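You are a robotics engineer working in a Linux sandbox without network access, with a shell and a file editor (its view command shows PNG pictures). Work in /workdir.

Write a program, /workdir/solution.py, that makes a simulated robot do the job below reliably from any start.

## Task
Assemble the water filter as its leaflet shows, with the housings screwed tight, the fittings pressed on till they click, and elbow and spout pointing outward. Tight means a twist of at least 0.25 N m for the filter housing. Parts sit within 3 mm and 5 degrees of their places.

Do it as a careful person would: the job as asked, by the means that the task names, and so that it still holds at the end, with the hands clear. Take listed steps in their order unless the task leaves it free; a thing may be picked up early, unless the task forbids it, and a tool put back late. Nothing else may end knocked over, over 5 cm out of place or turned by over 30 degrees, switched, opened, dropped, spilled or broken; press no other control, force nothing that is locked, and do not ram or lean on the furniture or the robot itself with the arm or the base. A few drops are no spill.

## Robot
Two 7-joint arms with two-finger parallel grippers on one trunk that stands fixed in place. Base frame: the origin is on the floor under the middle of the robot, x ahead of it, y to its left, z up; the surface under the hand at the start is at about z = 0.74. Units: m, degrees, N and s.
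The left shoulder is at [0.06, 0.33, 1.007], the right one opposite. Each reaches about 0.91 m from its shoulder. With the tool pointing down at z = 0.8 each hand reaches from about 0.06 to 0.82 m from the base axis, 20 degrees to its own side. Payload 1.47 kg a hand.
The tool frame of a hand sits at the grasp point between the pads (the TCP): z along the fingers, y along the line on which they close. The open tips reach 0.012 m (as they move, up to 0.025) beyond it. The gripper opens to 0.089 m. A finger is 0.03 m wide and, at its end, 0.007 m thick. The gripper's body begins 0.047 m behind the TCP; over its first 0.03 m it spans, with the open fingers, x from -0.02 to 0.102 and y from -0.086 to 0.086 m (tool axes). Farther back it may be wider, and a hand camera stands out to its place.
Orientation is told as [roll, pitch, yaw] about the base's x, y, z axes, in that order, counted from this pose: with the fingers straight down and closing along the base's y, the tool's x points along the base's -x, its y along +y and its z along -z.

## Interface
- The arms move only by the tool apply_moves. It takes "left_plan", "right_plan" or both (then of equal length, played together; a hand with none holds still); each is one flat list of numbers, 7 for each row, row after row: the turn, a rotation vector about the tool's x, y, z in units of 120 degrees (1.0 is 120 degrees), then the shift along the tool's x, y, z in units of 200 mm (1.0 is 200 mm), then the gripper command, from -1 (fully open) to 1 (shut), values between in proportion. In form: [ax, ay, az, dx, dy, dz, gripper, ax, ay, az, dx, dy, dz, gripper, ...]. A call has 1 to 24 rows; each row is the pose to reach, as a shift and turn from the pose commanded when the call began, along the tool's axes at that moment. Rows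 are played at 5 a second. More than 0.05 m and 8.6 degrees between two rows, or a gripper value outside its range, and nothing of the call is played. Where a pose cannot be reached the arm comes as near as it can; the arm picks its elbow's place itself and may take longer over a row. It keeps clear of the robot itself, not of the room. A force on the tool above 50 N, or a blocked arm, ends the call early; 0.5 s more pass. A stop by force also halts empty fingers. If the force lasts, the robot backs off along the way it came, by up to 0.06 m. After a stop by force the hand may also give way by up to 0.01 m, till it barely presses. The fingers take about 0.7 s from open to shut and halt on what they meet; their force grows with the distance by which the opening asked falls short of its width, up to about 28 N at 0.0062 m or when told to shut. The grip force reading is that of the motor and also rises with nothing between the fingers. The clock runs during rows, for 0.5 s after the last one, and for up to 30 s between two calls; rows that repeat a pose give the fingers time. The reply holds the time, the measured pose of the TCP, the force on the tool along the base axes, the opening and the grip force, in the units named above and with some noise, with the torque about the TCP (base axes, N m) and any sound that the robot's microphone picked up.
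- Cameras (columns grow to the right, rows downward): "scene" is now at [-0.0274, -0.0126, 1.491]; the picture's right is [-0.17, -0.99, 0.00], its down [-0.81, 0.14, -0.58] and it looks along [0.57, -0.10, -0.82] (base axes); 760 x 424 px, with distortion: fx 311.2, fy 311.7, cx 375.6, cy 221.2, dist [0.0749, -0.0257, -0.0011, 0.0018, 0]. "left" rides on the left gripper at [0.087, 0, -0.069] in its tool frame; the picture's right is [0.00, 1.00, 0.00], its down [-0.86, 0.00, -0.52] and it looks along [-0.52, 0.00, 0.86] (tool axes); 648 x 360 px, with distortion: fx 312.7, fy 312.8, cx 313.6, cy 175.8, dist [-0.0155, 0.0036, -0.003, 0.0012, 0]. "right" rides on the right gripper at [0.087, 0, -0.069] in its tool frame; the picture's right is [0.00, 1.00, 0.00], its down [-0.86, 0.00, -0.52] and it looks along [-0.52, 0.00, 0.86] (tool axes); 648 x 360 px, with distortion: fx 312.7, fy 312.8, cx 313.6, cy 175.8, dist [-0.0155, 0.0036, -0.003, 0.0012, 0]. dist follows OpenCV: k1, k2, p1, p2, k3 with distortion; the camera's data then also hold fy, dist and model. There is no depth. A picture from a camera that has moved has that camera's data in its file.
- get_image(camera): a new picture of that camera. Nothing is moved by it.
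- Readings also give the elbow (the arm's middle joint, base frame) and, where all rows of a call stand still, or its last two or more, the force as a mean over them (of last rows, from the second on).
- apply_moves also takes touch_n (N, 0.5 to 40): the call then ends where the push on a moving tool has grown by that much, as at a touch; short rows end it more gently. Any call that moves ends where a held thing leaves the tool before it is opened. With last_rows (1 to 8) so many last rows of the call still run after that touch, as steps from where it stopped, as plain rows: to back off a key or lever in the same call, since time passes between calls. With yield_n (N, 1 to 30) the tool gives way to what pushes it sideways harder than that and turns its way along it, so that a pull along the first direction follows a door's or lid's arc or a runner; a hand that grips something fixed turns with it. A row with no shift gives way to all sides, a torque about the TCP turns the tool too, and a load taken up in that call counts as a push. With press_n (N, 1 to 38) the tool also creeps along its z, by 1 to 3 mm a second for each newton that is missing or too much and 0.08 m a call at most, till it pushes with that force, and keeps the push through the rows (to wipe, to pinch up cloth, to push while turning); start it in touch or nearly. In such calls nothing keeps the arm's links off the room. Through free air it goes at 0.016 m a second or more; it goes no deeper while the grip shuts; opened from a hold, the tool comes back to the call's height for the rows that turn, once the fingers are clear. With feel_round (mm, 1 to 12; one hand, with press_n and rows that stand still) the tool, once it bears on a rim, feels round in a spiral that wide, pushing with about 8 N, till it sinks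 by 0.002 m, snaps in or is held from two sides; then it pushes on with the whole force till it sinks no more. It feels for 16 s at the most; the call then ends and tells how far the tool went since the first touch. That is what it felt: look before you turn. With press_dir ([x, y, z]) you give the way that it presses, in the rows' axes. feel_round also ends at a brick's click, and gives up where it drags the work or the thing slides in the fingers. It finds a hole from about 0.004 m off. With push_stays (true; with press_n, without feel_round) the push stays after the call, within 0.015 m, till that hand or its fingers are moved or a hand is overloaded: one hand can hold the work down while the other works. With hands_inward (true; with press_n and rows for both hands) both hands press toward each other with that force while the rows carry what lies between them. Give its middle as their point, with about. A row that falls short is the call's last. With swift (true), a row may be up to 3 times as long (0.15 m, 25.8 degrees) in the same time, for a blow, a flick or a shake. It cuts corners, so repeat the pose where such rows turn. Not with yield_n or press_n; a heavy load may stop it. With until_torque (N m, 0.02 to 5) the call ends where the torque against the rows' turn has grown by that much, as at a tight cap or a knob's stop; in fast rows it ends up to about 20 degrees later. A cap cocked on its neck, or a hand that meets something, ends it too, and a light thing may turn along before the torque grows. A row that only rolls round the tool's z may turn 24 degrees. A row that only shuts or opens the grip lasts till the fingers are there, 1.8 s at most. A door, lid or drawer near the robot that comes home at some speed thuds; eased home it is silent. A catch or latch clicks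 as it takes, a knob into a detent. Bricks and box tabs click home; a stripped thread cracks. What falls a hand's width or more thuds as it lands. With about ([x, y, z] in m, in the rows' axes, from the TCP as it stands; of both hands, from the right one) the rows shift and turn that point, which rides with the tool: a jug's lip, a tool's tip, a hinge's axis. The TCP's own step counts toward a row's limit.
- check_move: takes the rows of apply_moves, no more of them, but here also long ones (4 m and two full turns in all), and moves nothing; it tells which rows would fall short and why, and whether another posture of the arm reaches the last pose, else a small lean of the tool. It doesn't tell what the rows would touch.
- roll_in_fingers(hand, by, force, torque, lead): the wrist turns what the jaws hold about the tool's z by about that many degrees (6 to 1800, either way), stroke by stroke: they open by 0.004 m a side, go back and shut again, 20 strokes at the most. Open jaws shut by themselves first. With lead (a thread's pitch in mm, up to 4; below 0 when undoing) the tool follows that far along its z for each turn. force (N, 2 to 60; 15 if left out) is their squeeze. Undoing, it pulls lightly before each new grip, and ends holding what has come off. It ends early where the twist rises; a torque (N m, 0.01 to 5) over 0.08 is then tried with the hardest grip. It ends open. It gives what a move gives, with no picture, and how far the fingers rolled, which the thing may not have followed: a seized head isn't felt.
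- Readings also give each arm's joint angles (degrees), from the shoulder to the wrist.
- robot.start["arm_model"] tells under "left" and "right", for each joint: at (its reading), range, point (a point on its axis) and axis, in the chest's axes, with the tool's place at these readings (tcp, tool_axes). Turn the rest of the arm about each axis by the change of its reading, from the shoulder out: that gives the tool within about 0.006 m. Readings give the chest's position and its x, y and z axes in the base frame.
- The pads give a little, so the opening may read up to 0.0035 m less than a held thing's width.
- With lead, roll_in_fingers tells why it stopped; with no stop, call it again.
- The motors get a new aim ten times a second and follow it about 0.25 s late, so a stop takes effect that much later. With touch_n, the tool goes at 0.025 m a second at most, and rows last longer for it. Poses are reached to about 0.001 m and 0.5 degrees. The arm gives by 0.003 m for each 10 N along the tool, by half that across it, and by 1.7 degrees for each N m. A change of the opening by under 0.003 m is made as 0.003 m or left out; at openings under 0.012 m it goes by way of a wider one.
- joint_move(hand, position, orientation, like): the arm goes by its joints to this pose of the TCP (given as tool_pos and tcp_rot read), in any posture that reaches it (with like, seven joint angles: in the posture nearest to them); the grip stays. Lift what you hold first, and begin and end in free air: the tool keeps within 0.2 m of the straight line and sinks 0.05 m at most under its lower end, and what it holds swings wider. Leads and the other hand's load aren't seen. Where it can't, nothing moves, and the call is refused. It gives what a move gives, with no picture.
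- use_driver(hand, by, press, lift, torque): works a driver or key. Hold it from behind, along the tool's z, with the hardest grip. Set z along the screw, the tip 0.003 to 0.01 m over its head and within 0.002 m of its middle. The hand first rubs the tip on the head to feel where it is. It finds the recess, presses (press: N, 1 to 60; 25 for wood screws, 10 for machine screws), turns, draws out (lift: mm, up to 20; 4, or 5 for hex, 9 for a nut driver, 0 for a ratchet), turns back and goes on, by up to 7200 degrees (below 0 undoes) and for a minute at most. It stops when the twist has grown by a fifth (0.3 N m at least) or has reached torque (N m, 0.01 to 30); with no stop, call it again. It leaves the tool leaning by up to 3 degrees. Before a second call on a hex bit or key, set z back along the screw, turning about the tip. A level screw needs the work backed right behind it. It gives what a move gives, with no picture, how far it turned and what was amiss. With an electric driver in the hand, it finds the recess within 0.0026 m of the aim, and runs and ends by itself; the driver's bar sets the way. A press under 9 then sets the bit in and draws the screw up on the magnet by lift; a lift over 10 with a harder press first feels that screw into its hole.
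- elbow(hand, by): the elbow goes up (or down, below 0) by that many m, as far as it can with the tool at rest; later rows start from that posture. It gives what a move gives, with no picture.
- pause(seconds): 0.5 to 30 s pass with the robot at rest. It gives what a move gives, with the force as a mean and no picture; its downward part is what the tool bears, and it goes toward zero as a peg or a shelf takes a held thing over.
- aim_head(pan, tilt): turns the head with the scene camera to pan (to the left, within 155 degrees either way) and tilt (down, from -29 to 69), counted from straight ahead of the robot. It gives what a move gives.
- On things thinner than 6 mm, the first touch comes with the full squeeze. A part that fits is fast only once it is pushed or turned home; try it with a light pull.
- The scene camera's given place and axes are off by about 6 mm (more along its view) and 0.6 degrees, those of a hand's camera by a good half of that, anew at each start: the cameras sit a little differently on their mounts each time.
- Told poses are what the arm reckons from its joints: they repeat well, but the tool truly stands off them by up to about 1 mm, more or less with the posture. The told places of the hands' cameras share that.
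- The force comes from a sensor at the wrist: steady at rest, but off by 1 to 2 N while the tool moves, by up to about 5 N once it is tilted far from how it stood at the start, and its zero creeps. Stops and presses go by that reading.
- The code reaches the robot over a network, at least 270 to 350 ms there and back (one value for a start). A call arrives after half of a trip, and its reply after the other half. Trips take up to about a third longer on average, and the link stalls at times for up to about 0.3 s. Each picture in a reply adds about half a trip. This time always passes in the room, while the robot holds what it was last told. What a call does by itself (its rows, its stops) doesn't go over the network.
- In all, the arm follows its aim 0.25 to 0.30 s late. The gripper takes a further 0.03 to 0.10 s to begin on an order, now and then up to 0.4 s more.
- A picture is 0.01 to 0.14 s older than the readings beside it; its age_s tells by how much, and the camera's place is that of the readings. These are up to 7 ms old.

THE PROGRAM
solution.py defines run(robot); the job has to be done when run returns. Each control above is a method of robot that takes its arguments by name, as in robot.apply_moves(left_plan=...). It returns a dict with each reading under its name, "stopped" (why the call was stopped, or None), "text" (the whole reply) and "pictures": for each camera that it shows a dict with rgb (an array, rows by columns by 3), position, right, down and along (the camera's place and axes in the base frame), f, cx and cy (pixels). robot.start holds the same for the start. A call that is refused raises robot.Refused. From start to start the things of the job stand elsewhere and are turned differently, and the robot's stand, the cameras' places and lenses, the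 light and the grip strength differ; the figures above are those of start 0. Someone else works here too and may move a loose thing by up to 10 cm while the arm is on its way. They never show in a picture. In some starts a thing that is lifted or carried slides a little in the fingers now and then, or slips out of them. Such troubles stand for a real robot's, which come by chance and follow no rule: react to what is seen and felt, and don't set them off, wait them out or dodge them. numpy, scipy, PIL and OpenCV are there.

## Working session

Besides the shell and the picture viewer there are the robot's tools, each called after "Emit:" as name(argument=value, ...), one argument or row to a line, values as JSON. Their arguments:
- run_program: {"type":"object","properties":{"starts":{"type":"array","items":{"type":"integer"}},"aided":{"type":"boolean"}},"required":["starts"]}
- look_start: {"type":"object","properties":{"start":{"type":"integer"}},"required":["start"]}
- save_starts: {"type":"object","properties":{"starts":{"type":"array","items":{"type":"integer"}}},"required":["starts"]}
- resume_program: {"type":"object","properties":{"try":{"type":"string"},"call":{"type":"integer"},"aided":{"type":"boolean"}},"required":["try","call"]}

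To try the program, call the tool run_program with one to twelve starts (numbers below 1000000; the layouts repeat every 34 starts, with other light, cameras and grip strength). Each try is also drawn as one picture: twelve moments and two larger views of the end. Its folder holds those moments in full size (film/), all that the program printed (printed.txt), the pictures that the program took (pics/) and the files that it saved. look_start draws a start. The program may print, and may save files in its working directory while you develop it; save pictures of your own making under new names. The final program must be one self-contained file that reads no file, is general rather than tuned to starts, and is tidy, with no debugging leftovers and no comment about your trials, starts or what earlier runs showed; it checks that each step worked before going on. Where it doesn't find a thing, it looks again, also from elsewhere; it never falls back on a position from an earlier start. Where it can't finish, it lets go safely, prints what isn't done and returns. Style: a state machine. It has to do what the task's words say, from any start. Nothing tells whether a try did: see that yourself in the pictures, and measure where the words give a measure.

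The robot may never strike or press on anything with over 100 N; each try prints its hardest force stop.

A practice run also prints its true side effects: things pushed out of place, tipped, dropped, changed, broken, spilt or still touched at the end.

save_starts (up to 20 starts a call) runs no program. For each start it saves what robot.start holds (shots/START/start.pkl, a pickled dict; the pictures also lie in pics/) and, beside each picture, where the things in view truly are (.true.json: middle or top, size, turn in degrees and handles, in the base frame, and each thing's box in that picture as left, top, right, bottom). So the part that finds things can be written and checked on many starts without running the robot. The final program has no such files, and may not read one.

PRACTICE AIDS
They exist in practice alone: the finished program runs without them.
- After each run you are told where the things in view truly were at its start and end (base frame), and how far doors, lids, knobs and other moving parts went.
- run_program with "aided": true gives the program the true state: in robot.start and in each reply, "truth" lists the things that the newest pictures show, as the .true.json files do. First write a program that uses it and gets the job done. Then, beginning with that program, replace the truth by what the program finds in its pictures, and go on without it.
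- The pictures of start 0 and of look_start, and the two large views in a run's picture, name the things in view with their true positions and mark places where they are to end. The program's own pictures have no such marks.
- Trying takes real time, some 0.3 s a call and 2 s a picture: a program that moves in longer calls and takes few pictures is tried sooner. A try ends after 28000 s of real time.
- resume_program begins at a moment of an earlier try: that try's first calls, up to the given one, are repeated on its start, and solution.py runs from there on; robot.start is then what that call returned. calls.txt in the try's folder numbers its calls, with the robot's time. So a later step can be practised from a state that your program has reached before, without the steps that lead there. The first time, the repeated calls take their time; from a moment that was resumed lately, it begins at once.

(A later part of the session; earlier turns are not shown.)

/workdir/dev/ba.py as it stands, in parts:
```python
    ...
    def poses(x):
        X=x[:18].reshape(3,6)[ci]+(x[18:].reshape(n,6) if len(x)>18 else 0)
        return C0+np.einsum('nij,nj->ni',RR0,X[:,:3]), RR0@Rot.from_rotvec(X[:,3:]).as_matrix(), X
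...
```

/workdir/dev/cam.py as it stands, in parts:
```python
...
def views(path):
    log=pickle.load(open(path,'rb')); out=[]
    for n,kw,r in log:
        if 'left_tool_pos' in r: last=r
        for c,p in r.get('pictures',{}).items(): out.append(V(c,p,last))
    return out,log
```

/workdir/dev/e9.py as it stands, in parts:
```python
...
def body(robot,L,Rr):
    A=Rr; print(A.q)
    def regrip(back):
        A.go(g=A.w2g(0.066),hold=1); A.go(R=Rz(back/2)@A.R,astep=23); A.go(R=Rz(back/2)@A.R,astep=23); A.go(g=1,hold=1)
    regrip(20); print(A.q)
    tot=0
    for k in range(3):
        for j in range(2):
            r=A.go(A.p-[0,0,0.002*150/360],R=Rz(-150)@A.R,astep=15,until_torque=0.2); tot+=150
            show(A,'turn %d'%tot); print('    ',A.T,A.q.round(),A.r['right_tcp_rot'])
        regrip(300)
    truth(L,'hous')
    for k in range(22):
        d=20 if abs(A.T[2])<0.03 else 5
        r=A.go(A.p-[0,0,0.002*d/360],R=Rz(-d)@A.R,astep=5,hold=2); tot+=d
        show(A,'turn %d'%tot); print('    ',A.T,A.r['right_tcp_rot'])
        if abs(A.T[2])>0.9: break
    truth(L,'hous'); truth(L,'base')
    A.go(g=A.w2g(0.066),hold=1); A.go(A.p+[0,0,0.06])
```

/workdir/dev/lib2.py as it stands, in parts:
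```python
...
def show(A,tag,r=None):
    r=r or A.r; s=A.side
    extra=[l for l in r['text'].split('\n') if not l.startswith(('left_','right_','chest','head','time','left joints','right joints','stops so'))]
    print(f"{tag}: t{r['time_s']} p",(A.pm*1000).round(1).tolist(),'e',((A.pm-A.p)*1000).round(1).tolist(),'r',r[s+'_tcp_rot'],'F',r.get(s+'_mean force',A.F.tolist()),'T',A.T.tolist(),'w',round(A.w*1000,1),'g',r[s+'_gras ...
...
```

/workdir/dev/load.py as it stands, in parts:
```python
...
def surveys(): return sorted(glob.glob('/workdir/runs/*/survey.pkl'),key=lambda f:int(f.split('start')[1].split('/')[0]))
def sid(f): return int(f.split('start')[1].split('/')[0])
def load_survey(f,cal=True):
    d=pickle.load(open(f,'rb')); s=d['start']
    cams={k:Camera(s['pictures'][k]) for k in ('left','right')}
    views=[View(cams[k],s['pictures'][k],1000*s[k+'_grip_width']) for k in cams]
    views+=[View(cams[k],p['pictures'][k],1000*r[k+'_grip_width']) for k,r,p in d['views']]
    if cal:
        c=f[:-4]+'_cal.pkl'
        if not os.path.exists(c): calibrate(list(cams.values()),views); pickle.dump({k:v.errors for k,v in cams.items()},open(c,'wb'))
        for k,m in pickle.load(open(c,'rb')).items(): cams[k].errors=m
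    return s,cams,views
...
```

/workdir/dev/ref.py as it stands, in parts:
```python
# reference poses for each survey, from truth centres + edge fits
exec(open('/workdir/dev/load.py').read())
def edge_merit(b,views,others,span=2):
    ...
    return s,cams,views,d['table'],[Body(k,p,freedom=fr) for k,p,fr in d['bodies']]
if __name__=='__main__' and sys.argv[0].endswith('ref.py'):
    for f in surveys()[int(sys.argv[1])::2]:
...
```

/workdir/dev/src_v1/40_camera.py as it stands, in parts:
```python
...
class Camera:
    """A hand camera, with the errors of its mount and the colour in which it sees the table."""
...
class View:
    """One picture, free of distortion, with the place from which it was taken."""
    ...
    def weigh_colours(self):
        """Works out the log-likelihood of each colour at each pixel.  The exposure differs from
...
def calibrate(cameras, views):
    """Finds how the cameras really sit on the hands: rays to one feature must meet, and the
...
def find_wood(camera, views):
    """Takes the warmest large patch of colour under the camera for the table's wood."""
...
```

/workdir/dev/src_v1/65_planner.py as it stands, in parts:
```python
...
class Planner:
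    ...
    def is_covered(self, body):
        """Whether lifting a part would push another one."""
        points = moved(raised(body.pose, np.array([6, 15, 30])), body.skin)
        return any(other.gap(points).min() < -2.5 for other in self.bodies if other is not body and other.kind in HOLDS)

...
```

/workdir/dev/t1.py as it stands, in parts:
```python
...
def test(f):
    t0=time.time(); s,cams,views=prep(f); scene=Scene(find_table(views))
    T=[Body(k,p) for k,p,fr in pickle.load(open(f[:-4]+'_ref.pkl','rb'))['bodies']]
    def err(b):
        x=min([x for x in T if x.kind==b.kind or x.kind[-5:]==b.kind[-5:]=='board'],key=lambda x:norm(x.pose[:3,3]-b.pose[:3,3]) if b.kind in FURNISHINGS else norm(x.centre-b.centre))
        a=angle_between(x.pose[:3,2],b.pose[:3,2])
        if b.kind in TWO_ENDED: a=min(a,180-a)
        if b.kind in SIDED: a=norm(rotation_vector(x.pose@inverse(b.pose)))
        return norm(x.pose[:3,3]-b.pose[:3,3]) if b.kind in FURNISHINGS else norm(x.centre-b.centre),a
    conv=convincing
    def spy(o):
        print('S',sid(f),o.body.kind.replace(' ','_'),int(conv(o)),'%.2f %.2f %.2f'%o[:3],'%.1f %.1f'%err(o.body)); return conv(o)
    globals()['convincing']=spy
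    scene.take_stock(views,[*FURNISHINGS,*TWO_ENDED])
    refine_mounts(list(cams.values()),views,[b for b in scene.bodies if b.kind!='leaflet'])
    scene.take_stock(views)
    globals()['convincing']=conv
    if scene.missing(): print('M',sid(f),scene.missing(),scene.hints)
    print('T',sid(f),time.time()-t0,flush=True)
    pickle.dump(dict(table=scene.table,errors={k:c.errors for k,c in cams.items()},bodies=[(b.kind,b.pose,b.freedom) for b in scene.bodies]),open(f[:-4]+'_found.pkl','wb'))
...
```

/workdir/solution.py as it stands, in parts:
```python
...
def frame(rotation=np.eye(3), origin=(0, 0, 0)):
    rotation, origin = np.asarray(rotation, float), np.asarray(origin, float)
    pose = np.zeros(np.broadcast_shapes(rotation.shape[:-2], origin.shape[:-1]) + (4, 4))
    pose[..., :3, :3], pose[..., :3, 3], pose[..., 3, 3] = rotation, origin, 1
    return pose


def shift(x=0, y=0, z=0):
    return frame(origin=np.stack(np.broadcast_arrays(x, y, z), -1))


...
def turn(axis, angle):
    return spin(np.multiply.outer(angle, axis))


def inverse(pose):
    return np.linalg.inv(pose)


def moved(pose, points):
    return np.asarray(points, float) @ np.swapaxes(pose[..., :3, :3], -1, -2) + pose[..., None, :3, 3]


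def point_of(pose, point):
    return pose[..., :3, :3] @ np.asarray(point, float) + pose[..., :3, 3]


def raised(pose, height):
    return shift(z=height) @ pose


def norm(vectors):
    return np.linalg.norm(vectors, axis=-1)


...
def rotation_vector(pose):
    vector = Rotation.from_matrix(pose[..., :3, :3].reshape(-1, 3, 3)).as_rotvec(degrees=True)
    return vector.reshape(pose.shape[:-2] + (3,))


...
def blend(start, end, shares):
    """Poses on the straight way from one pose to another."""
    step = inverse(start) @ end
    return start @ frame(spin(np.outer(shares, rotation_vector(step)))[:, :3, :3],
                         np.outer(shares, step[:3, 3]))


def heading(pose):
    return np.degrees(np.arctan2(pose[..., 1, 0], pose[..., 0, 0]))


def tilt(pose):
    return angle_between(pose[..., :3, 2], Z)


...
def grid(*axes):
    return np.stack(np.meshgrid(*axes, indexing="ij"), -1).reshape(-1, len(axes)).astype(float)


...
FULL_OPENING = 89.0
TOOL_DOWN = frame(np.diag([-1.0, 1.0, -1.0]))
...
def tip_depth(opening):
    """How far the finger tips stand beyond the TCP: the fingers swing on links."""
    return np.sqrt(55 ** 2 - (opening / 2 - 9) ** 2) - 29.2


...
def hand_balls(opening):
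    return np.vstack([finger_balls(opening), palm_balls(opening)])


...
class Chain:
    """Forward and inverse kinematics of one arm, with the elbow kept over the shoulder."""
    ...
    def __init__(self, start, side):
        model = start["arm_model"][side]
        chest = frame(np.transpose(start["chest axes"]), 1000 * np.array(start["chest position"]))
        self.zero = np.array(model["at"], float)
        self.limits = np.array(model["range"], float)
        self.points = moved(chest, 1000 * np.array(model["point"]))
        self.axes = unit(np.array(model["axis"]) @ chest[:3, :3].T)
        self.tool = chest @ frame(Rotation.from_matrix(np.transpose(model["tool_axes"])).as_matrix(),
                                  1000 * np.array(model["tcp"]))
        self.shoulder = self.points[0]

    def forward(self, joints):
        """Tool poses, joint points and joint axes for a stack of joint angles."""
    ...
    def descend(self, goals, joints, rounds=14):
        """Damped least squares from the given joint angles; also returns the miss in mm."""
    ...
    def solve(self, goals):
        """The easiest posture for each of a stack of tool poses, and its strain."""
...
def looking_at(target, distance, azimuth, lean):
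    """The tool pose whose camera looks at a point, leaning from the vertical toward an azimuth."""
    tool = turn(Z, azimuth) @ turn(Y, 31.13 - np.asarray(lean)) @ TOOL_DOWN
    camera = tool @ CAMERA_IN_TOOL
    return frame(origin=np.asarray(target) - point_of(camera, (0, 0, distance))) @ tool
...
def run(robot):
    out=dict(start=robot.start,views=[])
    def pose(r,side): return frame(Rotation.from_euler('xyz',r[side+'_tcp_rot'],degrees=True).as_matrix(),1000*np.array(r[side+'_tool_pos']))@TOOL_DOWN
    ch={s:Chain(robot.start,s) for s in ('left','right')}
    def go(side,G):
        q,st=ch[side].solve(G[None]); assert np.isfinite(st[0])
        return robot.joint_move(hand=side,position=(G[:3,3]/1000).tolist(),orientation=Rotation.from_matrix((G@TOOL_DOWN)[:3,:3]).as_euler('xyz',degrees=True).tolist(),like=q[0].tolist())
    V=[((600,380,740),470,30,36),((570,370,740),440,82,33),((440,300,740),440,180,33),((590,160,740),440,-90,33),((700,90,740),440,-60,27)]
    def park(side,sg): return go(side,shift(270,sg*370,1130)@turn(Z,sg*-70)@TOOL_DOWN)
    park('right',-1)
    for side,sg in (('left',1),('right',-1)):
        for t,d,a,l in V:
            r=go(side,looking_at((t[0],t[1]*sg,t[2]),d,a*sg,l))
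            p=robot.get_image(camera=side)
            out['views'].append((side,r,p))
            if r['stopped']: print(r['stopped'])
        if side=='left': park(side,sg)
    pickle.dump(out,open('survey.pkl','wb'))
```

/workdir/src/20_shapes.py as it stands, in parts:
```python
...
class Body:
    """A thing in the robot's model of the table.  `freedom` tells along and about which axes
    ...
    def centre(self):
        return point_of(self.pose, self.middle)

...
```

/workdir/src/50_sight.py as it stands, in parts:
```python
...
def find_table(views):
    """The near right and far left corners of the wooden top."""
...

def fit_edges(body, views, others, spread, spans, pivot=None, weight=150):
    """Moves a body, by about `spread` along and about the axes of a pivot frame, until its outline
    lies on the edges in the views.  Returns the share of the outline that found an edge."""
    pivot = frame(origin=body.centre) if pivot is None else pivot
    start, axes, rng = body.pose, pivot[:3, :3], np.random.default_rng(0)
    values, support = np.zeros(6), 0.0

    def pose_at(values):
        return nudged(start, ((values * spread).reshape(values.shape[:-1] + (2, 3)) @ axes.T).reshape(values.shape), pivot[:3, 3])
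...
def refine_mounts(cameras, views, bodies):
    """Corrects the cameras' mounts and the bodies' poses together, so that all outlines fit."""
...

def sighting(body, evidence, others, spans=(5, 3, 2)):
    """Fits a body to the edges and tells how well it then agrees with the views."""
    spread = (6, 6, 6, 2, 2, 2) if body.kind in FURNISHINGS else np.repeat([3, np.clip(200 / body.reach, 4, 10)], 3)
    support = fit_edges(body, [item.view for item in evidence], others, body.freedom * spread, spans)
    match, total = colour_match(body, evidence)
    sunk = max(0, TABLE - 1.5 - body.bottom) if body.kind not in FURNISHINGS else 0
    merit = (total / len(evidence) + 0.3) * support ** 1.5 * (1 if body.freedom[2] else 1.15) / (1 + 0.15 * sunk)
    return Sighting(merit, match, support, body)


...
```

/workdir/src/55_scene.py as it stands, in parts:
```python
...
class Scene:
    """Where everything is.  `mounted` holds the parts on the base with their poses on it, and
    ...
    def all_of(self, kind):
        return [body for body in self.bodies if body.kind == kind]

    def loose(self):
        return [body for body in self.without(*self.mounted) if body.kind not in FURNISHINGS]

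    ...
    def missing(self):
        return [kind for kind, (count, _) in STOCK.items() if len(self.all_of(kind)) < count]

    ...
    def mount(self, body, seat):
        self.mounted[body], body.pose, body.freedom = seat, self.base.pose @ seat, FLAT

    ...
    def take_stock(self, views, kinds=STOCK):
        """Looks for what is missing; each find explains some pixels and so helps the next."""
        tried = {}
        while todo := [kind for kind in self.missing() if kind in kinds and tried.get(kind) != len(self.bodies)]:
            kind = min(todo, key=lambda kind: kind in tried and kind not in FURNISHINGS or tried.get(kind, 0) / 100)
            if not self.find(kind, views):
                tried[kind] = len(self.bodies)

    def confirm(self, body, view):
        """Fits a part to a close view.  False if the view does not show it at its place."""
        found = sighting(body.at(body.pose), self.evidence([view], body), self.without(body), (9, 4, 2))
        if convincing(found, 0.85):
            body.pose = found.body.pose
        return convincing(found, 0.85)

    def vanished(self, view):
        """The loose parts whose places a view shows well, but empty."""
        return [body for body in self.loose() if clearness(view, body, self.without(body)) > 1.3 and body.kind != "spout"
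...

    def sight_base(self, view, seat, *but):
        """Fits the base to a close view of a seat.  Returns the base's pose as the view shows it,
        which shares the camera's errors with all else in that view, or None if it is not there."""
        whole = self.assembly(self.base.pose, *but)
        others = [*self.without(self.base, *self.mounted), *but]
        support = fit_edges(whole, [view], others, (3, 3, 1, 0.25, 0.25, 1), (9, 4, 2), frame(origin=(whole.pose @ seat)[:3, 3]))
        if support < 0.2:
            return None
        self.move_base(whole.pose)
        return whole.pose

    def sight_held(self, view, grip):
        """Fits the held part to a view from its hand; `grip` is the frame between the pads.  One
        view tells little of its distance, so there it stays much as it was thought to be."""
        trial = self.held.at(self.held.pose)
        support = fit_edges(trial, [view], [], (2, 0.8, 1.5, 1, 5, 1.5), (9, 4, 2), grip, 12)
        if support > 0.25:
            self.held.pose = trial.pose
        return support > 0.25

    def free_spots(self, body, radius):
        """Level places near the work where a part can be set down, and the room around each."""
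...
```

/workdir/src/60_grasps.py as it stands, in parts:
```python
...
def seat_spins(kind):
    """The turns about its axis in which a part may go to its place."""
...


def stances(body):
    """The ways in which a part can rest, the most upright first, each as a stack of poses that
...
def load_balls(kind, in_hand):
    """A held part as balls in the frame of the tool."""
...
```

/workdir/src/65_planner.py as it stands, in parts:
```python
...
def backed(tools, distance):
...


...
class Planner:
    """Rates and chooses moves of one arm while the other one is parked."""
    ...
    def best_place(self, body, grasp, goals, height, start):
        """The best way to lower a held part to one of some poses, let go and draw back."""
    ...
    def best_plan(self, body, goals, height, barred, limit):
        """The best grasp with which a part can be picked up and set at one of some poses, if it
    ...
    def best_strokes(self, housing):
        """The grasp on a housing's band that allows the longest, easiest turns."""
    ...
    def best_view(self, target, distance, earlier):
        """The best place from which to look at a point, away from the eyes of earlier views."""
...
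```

```bash
cd /workdir && cat > src/68_tasks.py <<'E'


# --------------------------------------------------------------------------------------------
# Choosing which arm moves which part, and where to
# --------------------------------------------------------------------------------------------

@dataclass
class Task:
    """A part to be moved: to the seat of a step or, with no step, to a free spot."""
    arm: "Arm"
    body: Body
    step: Step
    plan: Plan

    def __post_init__(self):
        self.stops, self.slack = (self.step.stops, self.step.slack) if self.step else ((LIFT,), 0.0)
        self.goal = raised(self.plan.place.tool, -self.slack) @ inverse(self.plan.grasp.tool)


def span(arm, *points):
    """How far out an arm has to reach for the farthest of some points."""
    return np.max([norm((point - arm.chain.shoulder)[..., :2]) for point in points], 0)


class Foreman:
    """Finds the next task for a step.  `barred` holds tool poses at which a grasp went wrong."""

    def __init__(self, scene, arms):
        self.scene, self.arms, self.barred, self.detours = scene, arms, [], Counter()

    def seat(self, step):
        return self.scene.base.pose @ step.seat

    def nearest_arm(self, point):
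        return min(self.arms, key=lambda arm: span(arm, point))

    def seat_goals(self, step):
        return raised(self.seat(step), step.slack) @ seat_spins(step.kind)

    def spot_goals(self, body, stance, arms):
        """Poses of a part in a stance at a few free spots that suit some arms."""
        spots, room = self.scene.free_spots(body, norm(moved(stance[0], body.skin)[:, :2]).max())
        cost, chosen = (np.maximum(80 - room, 0) / 25) ** 2, []
        for arm in arms:
            cost += (np.maximum(np.abs(span(arm, spots) - 470) - 90, 0) / 60) ** 2
        for spot in spots[np.argsort(cost)]:
            if len(chosen) < 3 and all(norm(spot - other) > 70 for other in chosen):
                chosen.append(spot)
        return (frame(origin=np.reshape(chosen, (-1, 1, 3))) @ stance).reshape(-1, 4, 4)

    def is_covered(self, body):
        """Whether lifting a part would push another one."""
        points = moved(raised(body.pose, np.array([6, 15, 30])), body.skin)
        return any(other.gap(points).min() < -2.5 for other in self.scene.loose() if other is not body)

    def direct(self, step, bodies, limit=np.inf):
        """The easiest way to take one of some parts straight to the seat of a step."""
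        seat, best = self.seat(step)[:3, 3], None
        for body, arm in sorted(itertools.product(bodies, self.arms), key=lambda pair: span(pair[1], pair[0].centre, seat)):
            if span(arm, body.centre, seat) > 900 or best and limit < 4:
                break
            plan = Planner(self.scene, arm).best_plan(body, self.seat_goals(step), step.stops[0] - step.slack, self.barred, limit)
            if plan:
                best, limit = Task(arm, body, step, plan), plan.cost - 0.3
        return best

    def set_aside(self, body, placer):
        """Ways to set a part down at a free spot within the reach of an arm, one for each stance."""
        for stance in stances(body):
            for arm in sorted(self.arms, key=lambda arm: span(arm, body.centre)):
                goals = self.spot_goals(body, stance, {arm, placer})
                plan = len(goals) and Planner(self.scene, arm).best_plan(body, goals, LIFT, self.barred, np.inf)
                if plan:
                    yield Task(arm, body, None, plan)
                    break

    def detour(self, step, bodies, limit):
        """A way to set a part down so that it is then easier to take to its seat."""
        for body in bodies:
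            for task in self.set_aside(body, self.nearest_arm(self.seat(step)[:3, 3])):
                before, body.pose = body.pose, task.goal
                onward = self.direct(step, [body], limit - 3 - task.plan.cost / 4)
                body.pose = before
                if onward:
                    return task
        return None

    def clearing(self, step, bodies):
        """A way to move a part that may be in the way of a step."""
        def distance(other):
            return other.gap(np.array([self.seat(step)[:3, 3], *(body.centre for body in bodies if body is not other)])).min()

        for other in sorted(self.scene.loose(), key=distance):
            if distance(other) < 130 and not self.is_covered(other):
                for task in self.set_aside(other, self.nearest_arm(other.centre)):
                    return task
        return None

    def task_for(self, step):
        bodies = [body for body in self.scene.loose() if body.kind == step.kind]
        free = sorted((body for body in bodies if not self.is_covered(body)), key=lambda body: self.scene.base.gap(body.centre))
        strays = [body for body in free if self.scene.base.gap(body.centre) < body.reach]
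        task = strays and self.direct(step, strays) or self.direct(step, free)
        if task and (task.plan.cost < 8 or self.detours[step]) or self.detours[step] > 5:
            return task
        other = self.detour(step, free, task.plan.cost if task else np.inf)
        other = other or (None if task else self.clearing(step, bodies))
        self.detours[step] += other is not None
        return other or task

    def task_with(self, arm, step, grasp):
        """What to do with the held part: take it to the seat of a step, or else set it down."""
        body, planner = self.scene.held, Planner(self.scene, arm)
        choices = [(step, self.seat_goals(step), step.stops[0] - step.slack)] if step else []
        choices += [(None, self.spot_goals(body, stance, [arm]), LIFT) for stance in stances(body)]
        for step, goals, height in choices:
            place = planner.best_place(body, grasp, goals, height, arm.joints)
            if np.isfinite(place.cost):
                return Task(arm, body, step, Plan(place.cost, grasp, None, place))
        return None
E
cat > src/70_arm.py <<'E'


# --------------------------------------------------------------------------------------------
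# Driving the robot
# --------------------------------------------------------------------------------------------

class Mishap(Exception):
    """Something did not go as planned."""


def difference(a, b):
    """The distance and the angle between two poses."""
    return norm(a[:3, 3] - b[:3, 3]), norm(rotation_vector(a @ inverse(b)))


def within(a, b, distance, angle):
    return np.all(np.less(difference(a, b), (distance, angle)))


class Arm:
    """One arm with its gripper and its camera, and their latest readings."""

    def __init__(self, robot, side):
        self.robot, self.side, self.sign, self.other = robot, side, 1 if side == "left" else -1, None
        self.chain, self.camera = Chain(robot.start, side), Camera(robot.start["pictures"][side])
        self.parked = self.posture(shift(270, self.sign * 370, 1130) @ turn(Z, -self.sign * 70) @ TOOL_DOWN)
        self.opening, self.clicked = FULL_OPENING, False
        self.read(robot.start)

    def posture(self, tool):
        return self.chain.solve(tool[None])[0][0]

    def read(self, reply):
        def reading(name):
            return np.array(reply.get(f"{self.side}_{name}", reply[f"{self.side}_contact_force"]), float)

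        rotation = Rotation.from_euler("xyz", reading("tcp_rot"), degrees=True).as_matrix()
        self.pose = frame(rotation, 1000 * reading("tool_pos")) @ TOOL_DOWN
        self.joints, self.width = reading("joint angles"), 1000 * float(reading("grip_width"))
        self.force, self.torque = reading("mean force"), reading("wrist_torque")
        self.stopped = reply.get("stopped")
        self.clicked |= any(line.startswith("heard") and ("snap" in line or "click" in line)
                            for line in reply.get("text", "").splitlines())

    def call(self, control, **arguments):
        """Runs a control of the robot.  A stop that was not asked for is a mishap."""
        self.read(getattr(self.robot, control)(**arguments))
        if self.stopped and any(sign in self.stopped for sign in ("left the tool", "blocked", "its limit")):
            raise Mishap(self.stopped.split(": ")[-1].split(";")[0])

    def rest(self, seconds=0.5):
        self.call("pause", seconds=seconds)

    def look(self):
        self.rest()
        view = View(self.camera, self.robot.get_image(camera=self.side)["pictures"][self.side], self.width)
        if self.camera.wood is not None:
            view.weigh_colours()
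        return view

    def follow(self, poses, **options):
        """Plays rows through some tool poses.  False if it was stopped on the way."""
        origin = self.pose
        for first in range(0, len(poses), 24):
            steps = inverse(origin) @ np.array(poses[first:first + 24])
            grip = np.full(len(steps), np.clip(1 - 2 * self.opening / FULL_OPENING, -1, 1))
            rows = np.c_[rotation_vector(steps) / 120, steps[:, :3, 3] / 200, grip]
            self.call("apply_moves", **{f"{self.side}_plan": rows.ravel().tolist()}, **options)
            if self.stopped:
                return False
            origin = origin @ steps[-1]
        return True

    def move(self, goal):
        count = int(1 + np.max(np.divide(difference(goal, self.pose), (15, 5))))
        self.follow(blend(self.pose, goal, np.arange(1, count + 1) / count))

    def feel(self, goal, force, pace=5.0):
        """Goes straight to a pose and slows down before it.  False if it met something first."""
        length = max(difference(goal, self.pose)[0], 0.1)
        left = np.r_[np.arange(0, 8, 1.6), np.arange(8, length, pace)]
        return self.follow(blend(self.pose, goal, 1 - left[left < length][::-1] / length), touch_n=force)

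    def push_down(self, force, rows, **options):
        self.follow([self.pose] * rows, press_n=force, press_dir=(-self.pose[2, :3]).tolist(), **options)

    def unload(self, idle_force):
        """Gives way until the hand bears no more than it does in free air."""
        for _ in range(3):
            if norm(self.force - idle_force) > 4:
                self.follow([frame(origin=0.3 * (self.force - idle_force)) @ self.pose] * 2)

    def set_opening(self, opening):
        if opening != self.opening:
            self.opening = opening
            self.follow([self.pose])

    def swing_to(self, joints):
        """Goes to a posture along a straight line of the joints."""
        way = self.chain.forward(np.linspace(self.joints, joints, 2 + int(np.abs(joints - self.joints).max() / 2)))[0]
        orientation = Rotation.from_matrix((way[-1] @ TOOL_DOWN)[:3, :3]).as_euler("xyz", degrees=True)
        try:
            self.call("joint_move", hand=self.side, position=(way[-1, :3, 3] / 1000).tolist(),
                      orientation=orientation.tolist(), like=joints.tolist())
        except self.robot.Refused:
            self.follow(way[1:])
E
cat > src/80_job.py <<'E'


# --------------------------------------------------------------------------------------------
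# The state machine
# --------------------------------------------------------------------------------------------

# For the left arm: the point looked at, the camera's distance, its azimuth and its lean.
OVERVIEWS = [((600, 380), 470, 30, 36), ((570, 370), 440, 82, 33), ((440, 300), 440, 180, 33),
             ((590, 160), 440, -90, 33), ((700, 90), 440, -60, 27)]
MOST_MISHAPS, MOST_VIEWS = 40, 24
SCREW_OPENING, SNUG, TIGHT, TIGHT_ENOUGH = 68.0, 0.15, 0.45, 0.33


class Job:
    """Each state is a method that does one thing, checks it, and returns the next state.

    survey -> decide -> reach -> grasp -> carry -> align -> insert (-> press) -> release -> check
                 |  ^-------------------------------------------------------------------------'
                 |-> hunt, screw or replan, and back
                 '-> finish
    A mishap in any state leads through `recover` back to `decide`.
    """

    def __init__(self, robot):
        self.robot, self.arms = robot, [Arm(robot, side) for side in ("left", "right")]
        self.arms[0].other, self.arms[1].other = self.arms[::-1]
        self.views = [View(arm.camera, robot.start["pictures"][arm.side], arm.width) for arm in self.arms]
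        self.scene = self.foreman = self.task = None
        self.arm, self.way_out = self.arms[0], None  # the arm at work, and where it can draw back to
        self.in_hand, self.held_width, self.idle_force = None, 0.0, np.zeros(3)
        self.seated, self.secured = {}, set()  # the part of each step; those screwed or clicked on
        self.searched, self.rounds, self.mishaps = defaultdict(list), Counter(), 0

    def run(self, state):
        while state:
            try:
                state = state()
            except (Mishap, self.robot.Refused) as mishap:
                self.mishaps += 1
                print(f"While in '{state.__name__}': {mishap}")
                state = self.recover if self.mishaps < MOST_MISHAPS + 10 else None
        self.report()

    # ---- Helpers

    def is_seated(self, step):
        return step in self.seated and self.seated[step] in self.scene.mounted

    def is_done(self, step):
        return self.is_seated(step) and (step.kind not in ("housing", *FITTINGS) or self.seated[step] in self.secured)

    def open_steps(self):
        """The steps of the earliest stage that is not complete."""
        steps = [step for step in STEPS if not self.is_done(step)]
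        return [step for step in steps if step.stage == steps[0].stage]

    def travel(self, arm, joints):
        """Takes an arm to a posture by a free way, with the other arm parked."""
        if np.abs(arm.other.joints - arm.other.parked).max() > 25 and joints is not arm.parked:
            self.travel(arm.other, arm.other.parked)
        self.arm, self.way_out = arm, None
        spheres = hand_balls(round(arm.width))
        if self.scene.held and arm is self.task.arm:
            spheres = np.vstack([spheres, load_balls(self.scene.held.kind, self.in_hand)])
        planner = Planner(self.scene, arm)
        route = next((route for room in (35, 20, 8) if (route := planner.route(joints, spheres, room)) is not None), None)
        if route is None:
            raise Mishap(f"the {arm.side} arm has no free way")
        for posture in route:
            arm.swing_to(posture)

    def lose(self, body):
        self.scene.lose(body)
        self.searched[body.kind], self.views = [], []

    def next_lookout(self, kind):
        """The next place at which to look for a missing thing: the hints, then all over the table."""
        middle, searched = self.scene.base.centre if self.scene.all_of("base") else (550, 0), self.searched[kind]
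        sweep = grid((440, 660), middle[1] + np.arange(-480, 481, 240), [TABLE + 20])
        sweep = sweep[np.argsort(norm(sweep - searched[0]))] if searched else sweep
        places = [(hint, 70) for hint in self.scene.hints.get(kind, []) if len(searched) < 12] + [(place, 120) for place in sweep]
        return next((place for place, apart in places if all(norm((place - other)[:2]) > apart for other in searched)), None)

    def tool_at(self, height):
        """The tool pose that holds the part at a height over its goal."""
        return raised(self.task.goal, height) @ inverse(self.in_hand)

    def height(self):
        """How far the held part is over its goal."""
        return (self.arm.pose @ self.in_hand - self.task.goal)[2] @ (*self.task.body.middle, 1)

    def mind_grip(self):
        if self.arm.width < self.held_width - 4:
            raise Mishap(f"the {self.task.body.kind} slipped out of the fingers")

    # ---- Finding things

    def survey(self):
        """Looks over the table with both hand cameras and builds the model of it."""
        for arm in self.arms:
            arm.other.swing_to(arm.other.parked)
            for (x, y), distance, azimuth, lean in OVERVIEWS:
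                arm.swing_to(arm.posture(looking_at((x, arm.sign * y, TABLE), distance, arm.sign * azimuth, lean)))
                self.views.append(arm.look())
        cameras = [arm.camera for arm in self.arms]
        calibrate(cameras, self.views)
        for camera in cameras:
            find_wood(camera, self.views)
        for view in self.views:
            view.weigh_colours()
        self.scene = Scene(find_table(self.views))
        self.foreman = Foreman(self.scene, self.arms)
        self.scene.take_stock(self.views, [*FURNISHINGS, *TWO_ENDED])
        refine_mounts(cameras, self.views, [body for body in self.scene.bodies if body.kind != "leaflet"])
        self.scene.take_stock(self.views)
        return self.decide

    def hunt(self):
        """Looks for a missing thing at one more place, from several sides."""
        kind, target = next((kind, place) for kind in self.scene.missing() if (place := self.next_lookout(kind)) is not None)
        self.searched[kind].append(target)
        arms = [self.task.arm.other] if self.scene.held else sorted(self.arms, key=lambda arm: span(arm, target))
        for _ in range(3):
            eyes = [view.eye for view in self.views if norm(view.eye - target) < 480]
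            for arm in arms:
                move = Planner(self.scene, arm).best_view(target, 420 if kind in FURNISHINGS else 330, eyes)
                if np.isfinite(move.cost):
                    self.travel(arm, move.joints)
                    self.views = [*self.views[1 - MOST_VIEWS:], arm.look()]
                    break
        if self.views:
            self.scene.take_stock(self.views)
        return self.decide

    # ---- Choosing

    def adopt(self, step):
        """Counts a part as seated if it is seen at the seat of a step."""
        seat = self.foreman.seat(step)
        for body in self.scene.loose():
            if body.kind == step.kind and step.kind not in FITTINGS:
                offset, lean = body.centre - point_of(seat, body.middle), tilt(body.pose)
                sunk = THREAD_DEPTH * (step.kind == "housing")
                if norm(offset[:2]) < 3 and -3 - sunk < offset[2] < 2.5 and min(lean, 180 - lean if step.kind in TWO_ENDED else lean) < 4:
                    self.scene.mount(body, raised(step.seat, np.clip(offset[2], -sunk, 0)))
                    self.seated[step] = body
                    return

    def decide(self):
        """Chooses what to do next."""
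        if self.mishaps >= MOST_MISHAPS:
            return self.give_up
        if any(self.next_lookout(kind) is not None for kind in self.scene.missing()):
            return self.hunt
        if not self.scene.all_of("base"):
            return self.give_up
        if self.scene.held:
            return self.replan
        for step in self.open_steps():
            if not self.is_seated(step):
                self.adopt(step)
        steps = self.open_steps()
        if any(map(self.is_seated, steps)):
            return self.screw
        for step in sorted(steps, key=lambda step: -min(span(arm, self.foreman.seat(step)[:3, 3]) for arm in self.arms)):
            self.task = self.foreman.task_for(step)
            if self.task:
                return self.reach
        for kind in {step.kind for step in steps}.intersection(self.scene.missing()):
            if self.rounds[kind] < 2:
                self.rounds[kind] += 1
                self.searched[kind] = []
                return self.hunt
        return self.give_up if steps else self.finish

    def replan(self):
        """Chooses anew how to place the held part."""
        grasp = self.task.plan.grasp._replace(tool=inverse(self.in_hand))
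        task = self.foreman.task_with(self.task.arm, self.task.step, grasp)
        if task is None:
            return self.give_up
        self.task = task
        return self.carry

    # ---- Moving a part

    def reach(self):
        """Brings the hand over the part and makes sure that all is still as planned."""
        arm, body, plan = self.task.arm, self.task.body, self.task.plan
        arm.set_opening(plan.grasp.opening)
        self.travel(arm, plan.pick.joints)
        view, before = arm.look(), body.pose
        gone = [other for other in self.scene.vanished(view) if other is not body]
        gone += [] if self.scene.confirm(body, view) else [body]
        for other in gone:
            self.lose(other)
        if gone or not within(body.pose, before, 4, 5):
            raise Mishap(f"things near the {body.kind} are not where they were")
        self.task.plan = plan._replace(pick=plan.pick._replace(tool=body.pose @ inverse(before) @ plan.pick.tool))
        return self.grasp

    def grasp(self):
        """Closes the fingers on the part and lifts it."""
        arm, body, plan = self.task.arm, self.task.body, self.task.plan
        self.way_out, self.views = backed(plan.pick.tool, HOVER), []
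        self.foreman.barred.append(plan.pick.tool)
        arm.move(self.way_out)
        if not arm.feel(plan.pick.tool, 5):
            if not within(arm.pose, plan.pick.tool, 3, 3):
                raise Mishap(f"the hand met something on its way to the {body.kind}")
            arm.move(backed(arm.pose, 1))
        arm.set_opening(0)
        if abs(arm.width - plan.grasp.width) > 3.5:
            width = arm.width
            arm.set_opening(plan.grasp.opening)
            raise Mishap(f"the fingers closed to {width:.0f} mm on the {body.kind}")
        offset = (inverse(arm.pose) @ plan.pick.tool)[:3, 3] * (1, 0, 1)
        self.scene.held, self.held_width = body, arm.width
        self.in_hand, self.way_out = frame(origin=offset) @ inverse(plan.grasp.tool), raised(arm.pose, LIFT)
        if not arm.feel(self.way_out, 20):
            raise Mishap(f"the {body.kind} does not lift freely")
        self.mind_grip()
        self.foreman.barred.pop()
        return self.carry

    def carry(self):
        self.travel(self.task.arm, self.task.plan.place.joints)
        self.mind_grip()
        return self.align

    def sight(self):
        """Looks at the held part and at its seat.  False if the seat is not there."""
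        arm, task, scene = self.arm, self.task, self.scene
        view = arm.look()
        self.mind_grip()
        task.body.pose = arm.pose @ self.in_hand
        if not scene.sight_held(view, arm.pose @ shift(z=tip_depth(arm.width) - 8)):
            raise Mishap(f"the {task.body.kind} is not seen in the fingers as it was taken")
        self.in_hand = inverse(arm.pose) @ task.body.pose
        if task.step:
            base = scene.sight_base(view, task.step.seat, task.body)
            if base is None:
                self.lose(scene.base)
                raise Mishap("the base is not where it was")
            task.goal = base @ task.seat

    def align(self):
        """Lowers the part stop by stop, and by sight brings it exactly over its seat."""
        arm, task = self.arm, self.task
        self.way_out = arm.pose
        task.seat = inverse(self.scene.base.pose) @ task.goal
        for number, height in enumerate(task.stops):
            if number and not arm.feel(self.tool_at(height), 5):
                raise Mishap(f"the {task.body.kind} met something over its seat")
            for _ in range(3):
                self.sight()
                if not within(self.tool_at(height), arm.pose, 12, 10):
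                    raise Mishap(f"the {task.body.kind} has shifted in the fingers")
                settled = within(self.tool_at(height), arm.pose, 2.5, 2)
                arm.move(self.tool_at(height))
                if settled:
                    break
        return self.insert

    def insert(self):
        """Lowers the part until it bears, and feels for the way in if that is too soon."""
        arm, task = self.arm, self.task
        arm.rest()
        self.idle_force, arm.clicked = arm.force, False
        if arm.feel(self.tool_at(-3), 4, 1.6 if task.step else 5):
            arm.feel(self.tool_at(-9), 4)
        if self.height() > task.slack + 4 and task.step and task.body.kind != "ring":
            arm.push_down(10, 4, feel_round=4)
        self.mind_grip()
        if self.height() > task.slack + (4 if task.step else 8):
            raise Mishap(f"the {task.body.kind} stops {self.height():.0f} mm over its place")
        return self.press if task.step and task.body.kind in FITTINGS else self.release

    def press(self):
        """Presses a fitting on until it clicks.  With no click heard, a light pull tells."""
        arm = self.arm
        for force in (18, 26, 34):
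            if not arm.clicked:
                arm.push_down(force, 10)
        if not arm.clicked:
            arm.unload(self.idle_force)
            if arm.feel(raised(arm.pose, 6), 5):
                raise Mishap(f"the {self.task.body.kind} did not click on")
        self.secured.add(self.task.body)
        return self.release

    def release(self):
        """Lets go and draws back."""
        arm, task = self.arm, self.task
        arm.unload(self.idle_force)
        self.scene.held, task.body.pose = None, task.goal
        task.body.freedom = FLAT if abs(task.goal[2, 2]) > 0.99 else FREE
        if task.step:
            self.scene.mount(task.body, task.step.seat)
            self.seated[task.step] = task.body
        arm.set_opening(round(task.plan.grasp.width + LET_GO))
        self.way_out = backed(arm.pose, HOVER)
        arm.move(self.way_out)
        return self.check if task.step else self.decide

    def check(self):
        """Looks whether the part sits at its seat."""
        body, view = self.task.body, self.arm.look()
        self.way_out = None
        self.scene.sight_base(view, self.task.step.seat, body)
        seat, body.freedom = body.pose, FREE
        if not (self.scene.confirm(body, view) and within(body.pose, seat, 4, 5)) and body not in self.secured:
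            self.lose(body)
            raise Mishap(f"the {body.kind} is not seen at its seat")
        self.scene.mount(body, self.task.step.seat)
        return self.decide

    # ---- Screwing a housing tight

    def screw(self):
        """Turns a housing clockwise, stroke by stroke, until it resists with enough twist."""
        step = next(filter(self.is_seated, self.open_steps()))
        housing, self.views = self.seated[step], []
        strokes, arm = min(((Planner(self.scene, arm).best_strokes(housing), arm) for arm in self.arms
                            if span(arm, housing.centre) < 860), key=lambda pair: pair[0].cost, default=(NO_MOVE, None))
        if not np.isfinite(strokes.cost):
            return self.give_up
        start = inverse(housing.pose) @ strokes.tool
        start[:3, :3] = strokes.tool[:3, :3]
        start[:3, 3] = strokes.tool[:3, 3] - housing.pose[:3, 3]
        arm.set_opening(SCREW_OPENING)
        self.travel(arm, arm.chain.descend(backed(strokes.tool, 40)[None], strokes.joints)[0][0])
        if self.scene.sight_base(arm.look(), step.seat) is None:
            self.lose(self.scene.base)
            raise Mishap("the base is not where it was")
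        axis, turned, snug = frame(origin=housing.pose[:3, 3]), 0.0, False
        self.way_out = backed(axis @ start, 40)
        arm.move(self.way_out)
        if not arm.feel(axis @ start, 5) and not within(arm.pose, axis @ start, 3, 3):
            raise Mishap("the hand met something on its way to the housing")
        while housing not in self.secured:
            if turned > 2.2 * 360 * THREAD_DEPTH / THREAD_PITCH:
                self.lose(housing)
                raise Mishap("the housing turns without getting tight")
            arm.set_opening(0)
            if abs(arm.width - 56) > 3.5:
                arm.set_opening(SCREW_OPENING)
                self.lose(housing)
                raise Mishap("the housing is not between the fingers")
            before, idle_torque = arm.pose, arm.torque[2]
            angles = np.arange(2, min(strokes.angle, 48) + 1, 2) if snug else np.arange(7.5, strokes.angle + 1, 7.5)
            room = max(0, axis[2, 3] - TABLE - step.seat[2, 3] + THREAD_DEPTH)
            screwing = shift(z=-np.minimum(THREAD_PITCH * angles / 360, room)) @ turn(Z, -angles)
            resisted = not arm.follow(axis @ screwing @ inverse(axis) @ before, until_torque=TIGHT if snug else SNUG)
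            if snug and (resisted or arm.torque[2] - idle_torque > TIGHT_ENOUGH):
                self.secured.add(housing)
            motion, snug = arm.pose @ inverse(before), resisted
            angle = -heading(motion @ turn(Z, 90)) + 90
            turned += angle
            band = point_of(motion, point_of(axis, (0, 0, 105)))
            axis = shift(*band[:2], axis[2, 3] - min(THREAD_PITCH * angle / 360, room))
            arm.set_opening(SCREW_OPENING)
            if housing not in self.secured:
                arm.follow(axis @ turn(Z, np.linspace(-angle, 0, 2 + int(angle / 8))[1:]) @ start)
        self.scene.mount(housing, raised(step.seat, -THREAD_DEPTH))
        self.way_out = backed(arm.pose, 40)
        arm.move(self.way_out)
        self.scene.sight_base(arm.look(), step.seat)
        return self.decide

    # ---- Trouble, and the end

    def recover(self):
        """Gets the hand into free air after a mishap, and notes if it has lost its part."""
        arm, held = self.arm, self.scene and self.scene.held
        arm.rest(1.5)
        if held and arm is self.task.arm and arm.width < self.held_width - 4:
            self.scene.held, held.pose = None, arm.pose @ self.in_hand
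            self.lose(held)
            self.scene.hints[held.kind] = [np.r_[held.centre[:2], TABLE + 30]]
        if self.way_out is not None:
            way_out, self.way_out = self.way_out, None
            arm.move(way_out)
        return self.decide if self.scene else self.survey

    def give_up(self):
        """Sets a held part down gently where it is, and lets go."""
        if self.scene.held:
            arm, self.scene.held = self.task.arm, None
            arm.feel(raised(arm.pose, TABLE - arm.pose[2, 3]), 4)
            arm.set_opening(min(FULL_OPENING, arm.width + LET_GO))
            arm.move(backed(arm.pose, HOVER))
        return self.finish

    def finish(self):
        """Takes both hands clear of the work."""
        for arm in (self.arm, self.arm.other):
            if np.abs(arm.joints - arm.parked).max() > 25:
                self.travel(arm, arm.parked)

    def report(self):
        undone = [f"{step.kind} (stage {step.stage})" for step in STEPS if not self.is_done(step)]
        print("Not done: " + ", ".join(undone) if undone else "The filter is assembled.")


def run(robot):
    job = Job(robot)
    job.run(job.survey)
E
cat > dev/wrap.py <<'E'


# ======== development wrapper (not part of the final program) ========
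import pickle, time, io, os, sys, traceback, base64, zlib
np.set_printoptions(precision=1, suppress=True, linewidth=200)
DEV = dict(calls=0, t=0.0, log=[], snaps=[], pics=0, truth=None)
class Spy:
    def __init__(s, robot): s.r = robot; s.start = robot.start; s.Refused = robot.Refused; s.note('start', {}, robot.start)
    def note(s, n, kw, r):
        DEV['t'] = r.get('time_s', DEV['t'])
        if r.get('truth') is not None and n == 'get_image': DEV['truth'] = r['truth']
        q = dict(r)
        if q.get('pictures'): q['pictures'] = {k: dict(p, rgb=cv2.imencode('.png', np.ascontiguousarray(p['rgb']), [cv2.IMWRITE_PNG_COMPRESSION, 1])[1]) for k, p in q['pictures'].items() if k != 'scene'}
        DEV['log'].append((n, kw, q))
        extra = [l[:150] for l in r.get('text', '').split('\n') if n not in ('get_image', 'start') and not l.startswith(('left_', 'right_', 'chest', 'head', 'time', 'left joints', 'right joints', 'stops so', 'truth', 'hardest'))]
        if extra: print('     !', DEV['calls'], n, {k: v for k, v in kw.items() if 'plan' not in k and k not in ('like', 'position', 'orientation', 'press_dir')}, [e.split('; the commanded')[0] for e in extra])
    def __getattr__(s, n):
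        f = getattr(s.r, n)
        def g(**kw):
            try: r = f(**kw)
            except s.Refused as e:
                DEV['log'].append((n, kw, str(e))); print('     ! REFUSED', n, e); raise
            DEV['calls'] += 1; s.note(n, kw, r); return r
        return g
class _P(pickle.Pickler):
    def persistent_id(s, o):
        if isinstance(o, Spy): return ('robot',)
        if isinstance(o, View): return ('view', o.number, o.side, o.opening, o.camera)
        if isinstance(o, Step): return ('step', STEPS.index(o))
        if isinstance(o, Body): return None
        if isinstance(o, np.ndarray) and o.size > 200:
            for k, v in SKINS.items():
                if o is v: return ('skin', k)
            if o.shape == (360, 648): return ('none',)
        if isinstance(o, list):
            for k, v in SHAPES.items():
                if o is v: return ('shape', k)
        if isinstance(o, type) and o.__module__ == Job.__module__ and o.__name__ in globals(): return ('class', o.__name__)
def snap(job):
    b = io.BytesIO(); _P(b, 2).dump(job); return b.getvalue()
def unsnap(data, robot, log=None):
    class U(pickle.Unpickler):
        def persistent_load(s, p):
            if p[0] == 'robot': return robot
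            if p[0] == 'view': return ('VIEW',) + tuple(p[1:])
            if p[0] == 'step': return STEPS[p[1]]
            if p[0] == 'skin': return SKINS[p[1]]
            if p[0] == 'shape': return SHAPES[p[1]]
            if p[0] == 'class': return globals()[p[1]]
    job = U(io.BytesIO(data)).load()
    pics = job.lenses
    for arm in job.arms: arm.camera.maps = Camera(dict(pics[arm.side], rgb=np.zeros((360, 648, 3), np.uint8))).maps
    views, job.views = job.views, []
    if log is not None:
        for _, number, side, opening, camera in views:
            p = dict(log[number][2]['pictures'][side]); p['rgb'] = cv2.imdecode(p['rgb'], 1)
            v = View(camera, p, opening); v.number, v.side = number, side
            if camera.wood is not None: v.weigh_colours()
            job.views.append(v)
    return job
def _patch(owner, name):
    def deco(w):
        old = getattr(owner, name) if owner else globals()[name]
        @functools.wraps(old)
        def new(*a, **k): return w(old, *a, **k)
        setattr(owner, name, new) if owner else globals().__setitem__(name, new)
    return deco
@_patch(Arm, 'look')
def _(old, arm):
    v = old(arm); v.number, v.side = len(DEV['log']) - 1, arm.side; return v
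def _state(name):
    @_patch(Job, name)
    def _(old, job):
        DEV['snaps'].append((name, DEV['calls'], len(DEV['log']), snap(job))); t = time.process_time()
        a, k = job.arm, job.task
        if name in ('reach', 'carry') and (name == 'reach' or k.plan.pick is None):
            print('== %s %s %s cost %.1f lean %s/%.0f w%.0f at %s tilt %.0f' % (k.arm.side, k.body.kind, 'step %d' % STEPS.index(k.step) if k.step else 'ASIDE %s tilt %.0f' % (k.goal[:3, 3], tilt(k.goal)), k.plan.cost,
                  '%.0f' % (180 - tilt(k.plan.pick.tool)) if k.plan.pick else '-', 180 - tilt(k.plan.place.tool), k.plan.grasp.width, k.body.centre, tilt(k.body.pose)))
        extra = ''
        if name in ('press', 'release'): extra = 'height %.1f F %s' % (job.height(), a.force - job.idle_force)
        if name in ('carry', 'release'): extra += ' w %.1f' % a.width
        if name in ('hunt', 'give_up'): extra = 'missing %s' % job.scene.missing()
        print('%6.0f s call %d snap %d %s %s' % (DEV['t'], DEV['calls'], len(DEV['snaps']) - 1, name, extra))
        try: return old(job)
        finally:
            if time.process_time() - t > 6: print('     cpu %.0f s' % (time.process_time() - t))
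for _n in 'survey hunt decide replan reach grasp carry align insert press release check screw recover give_up finish'.split(): _state(_n)
LAST = {}
@_patch(None, 'fit_edges')
def _(old, body, *a, **k):
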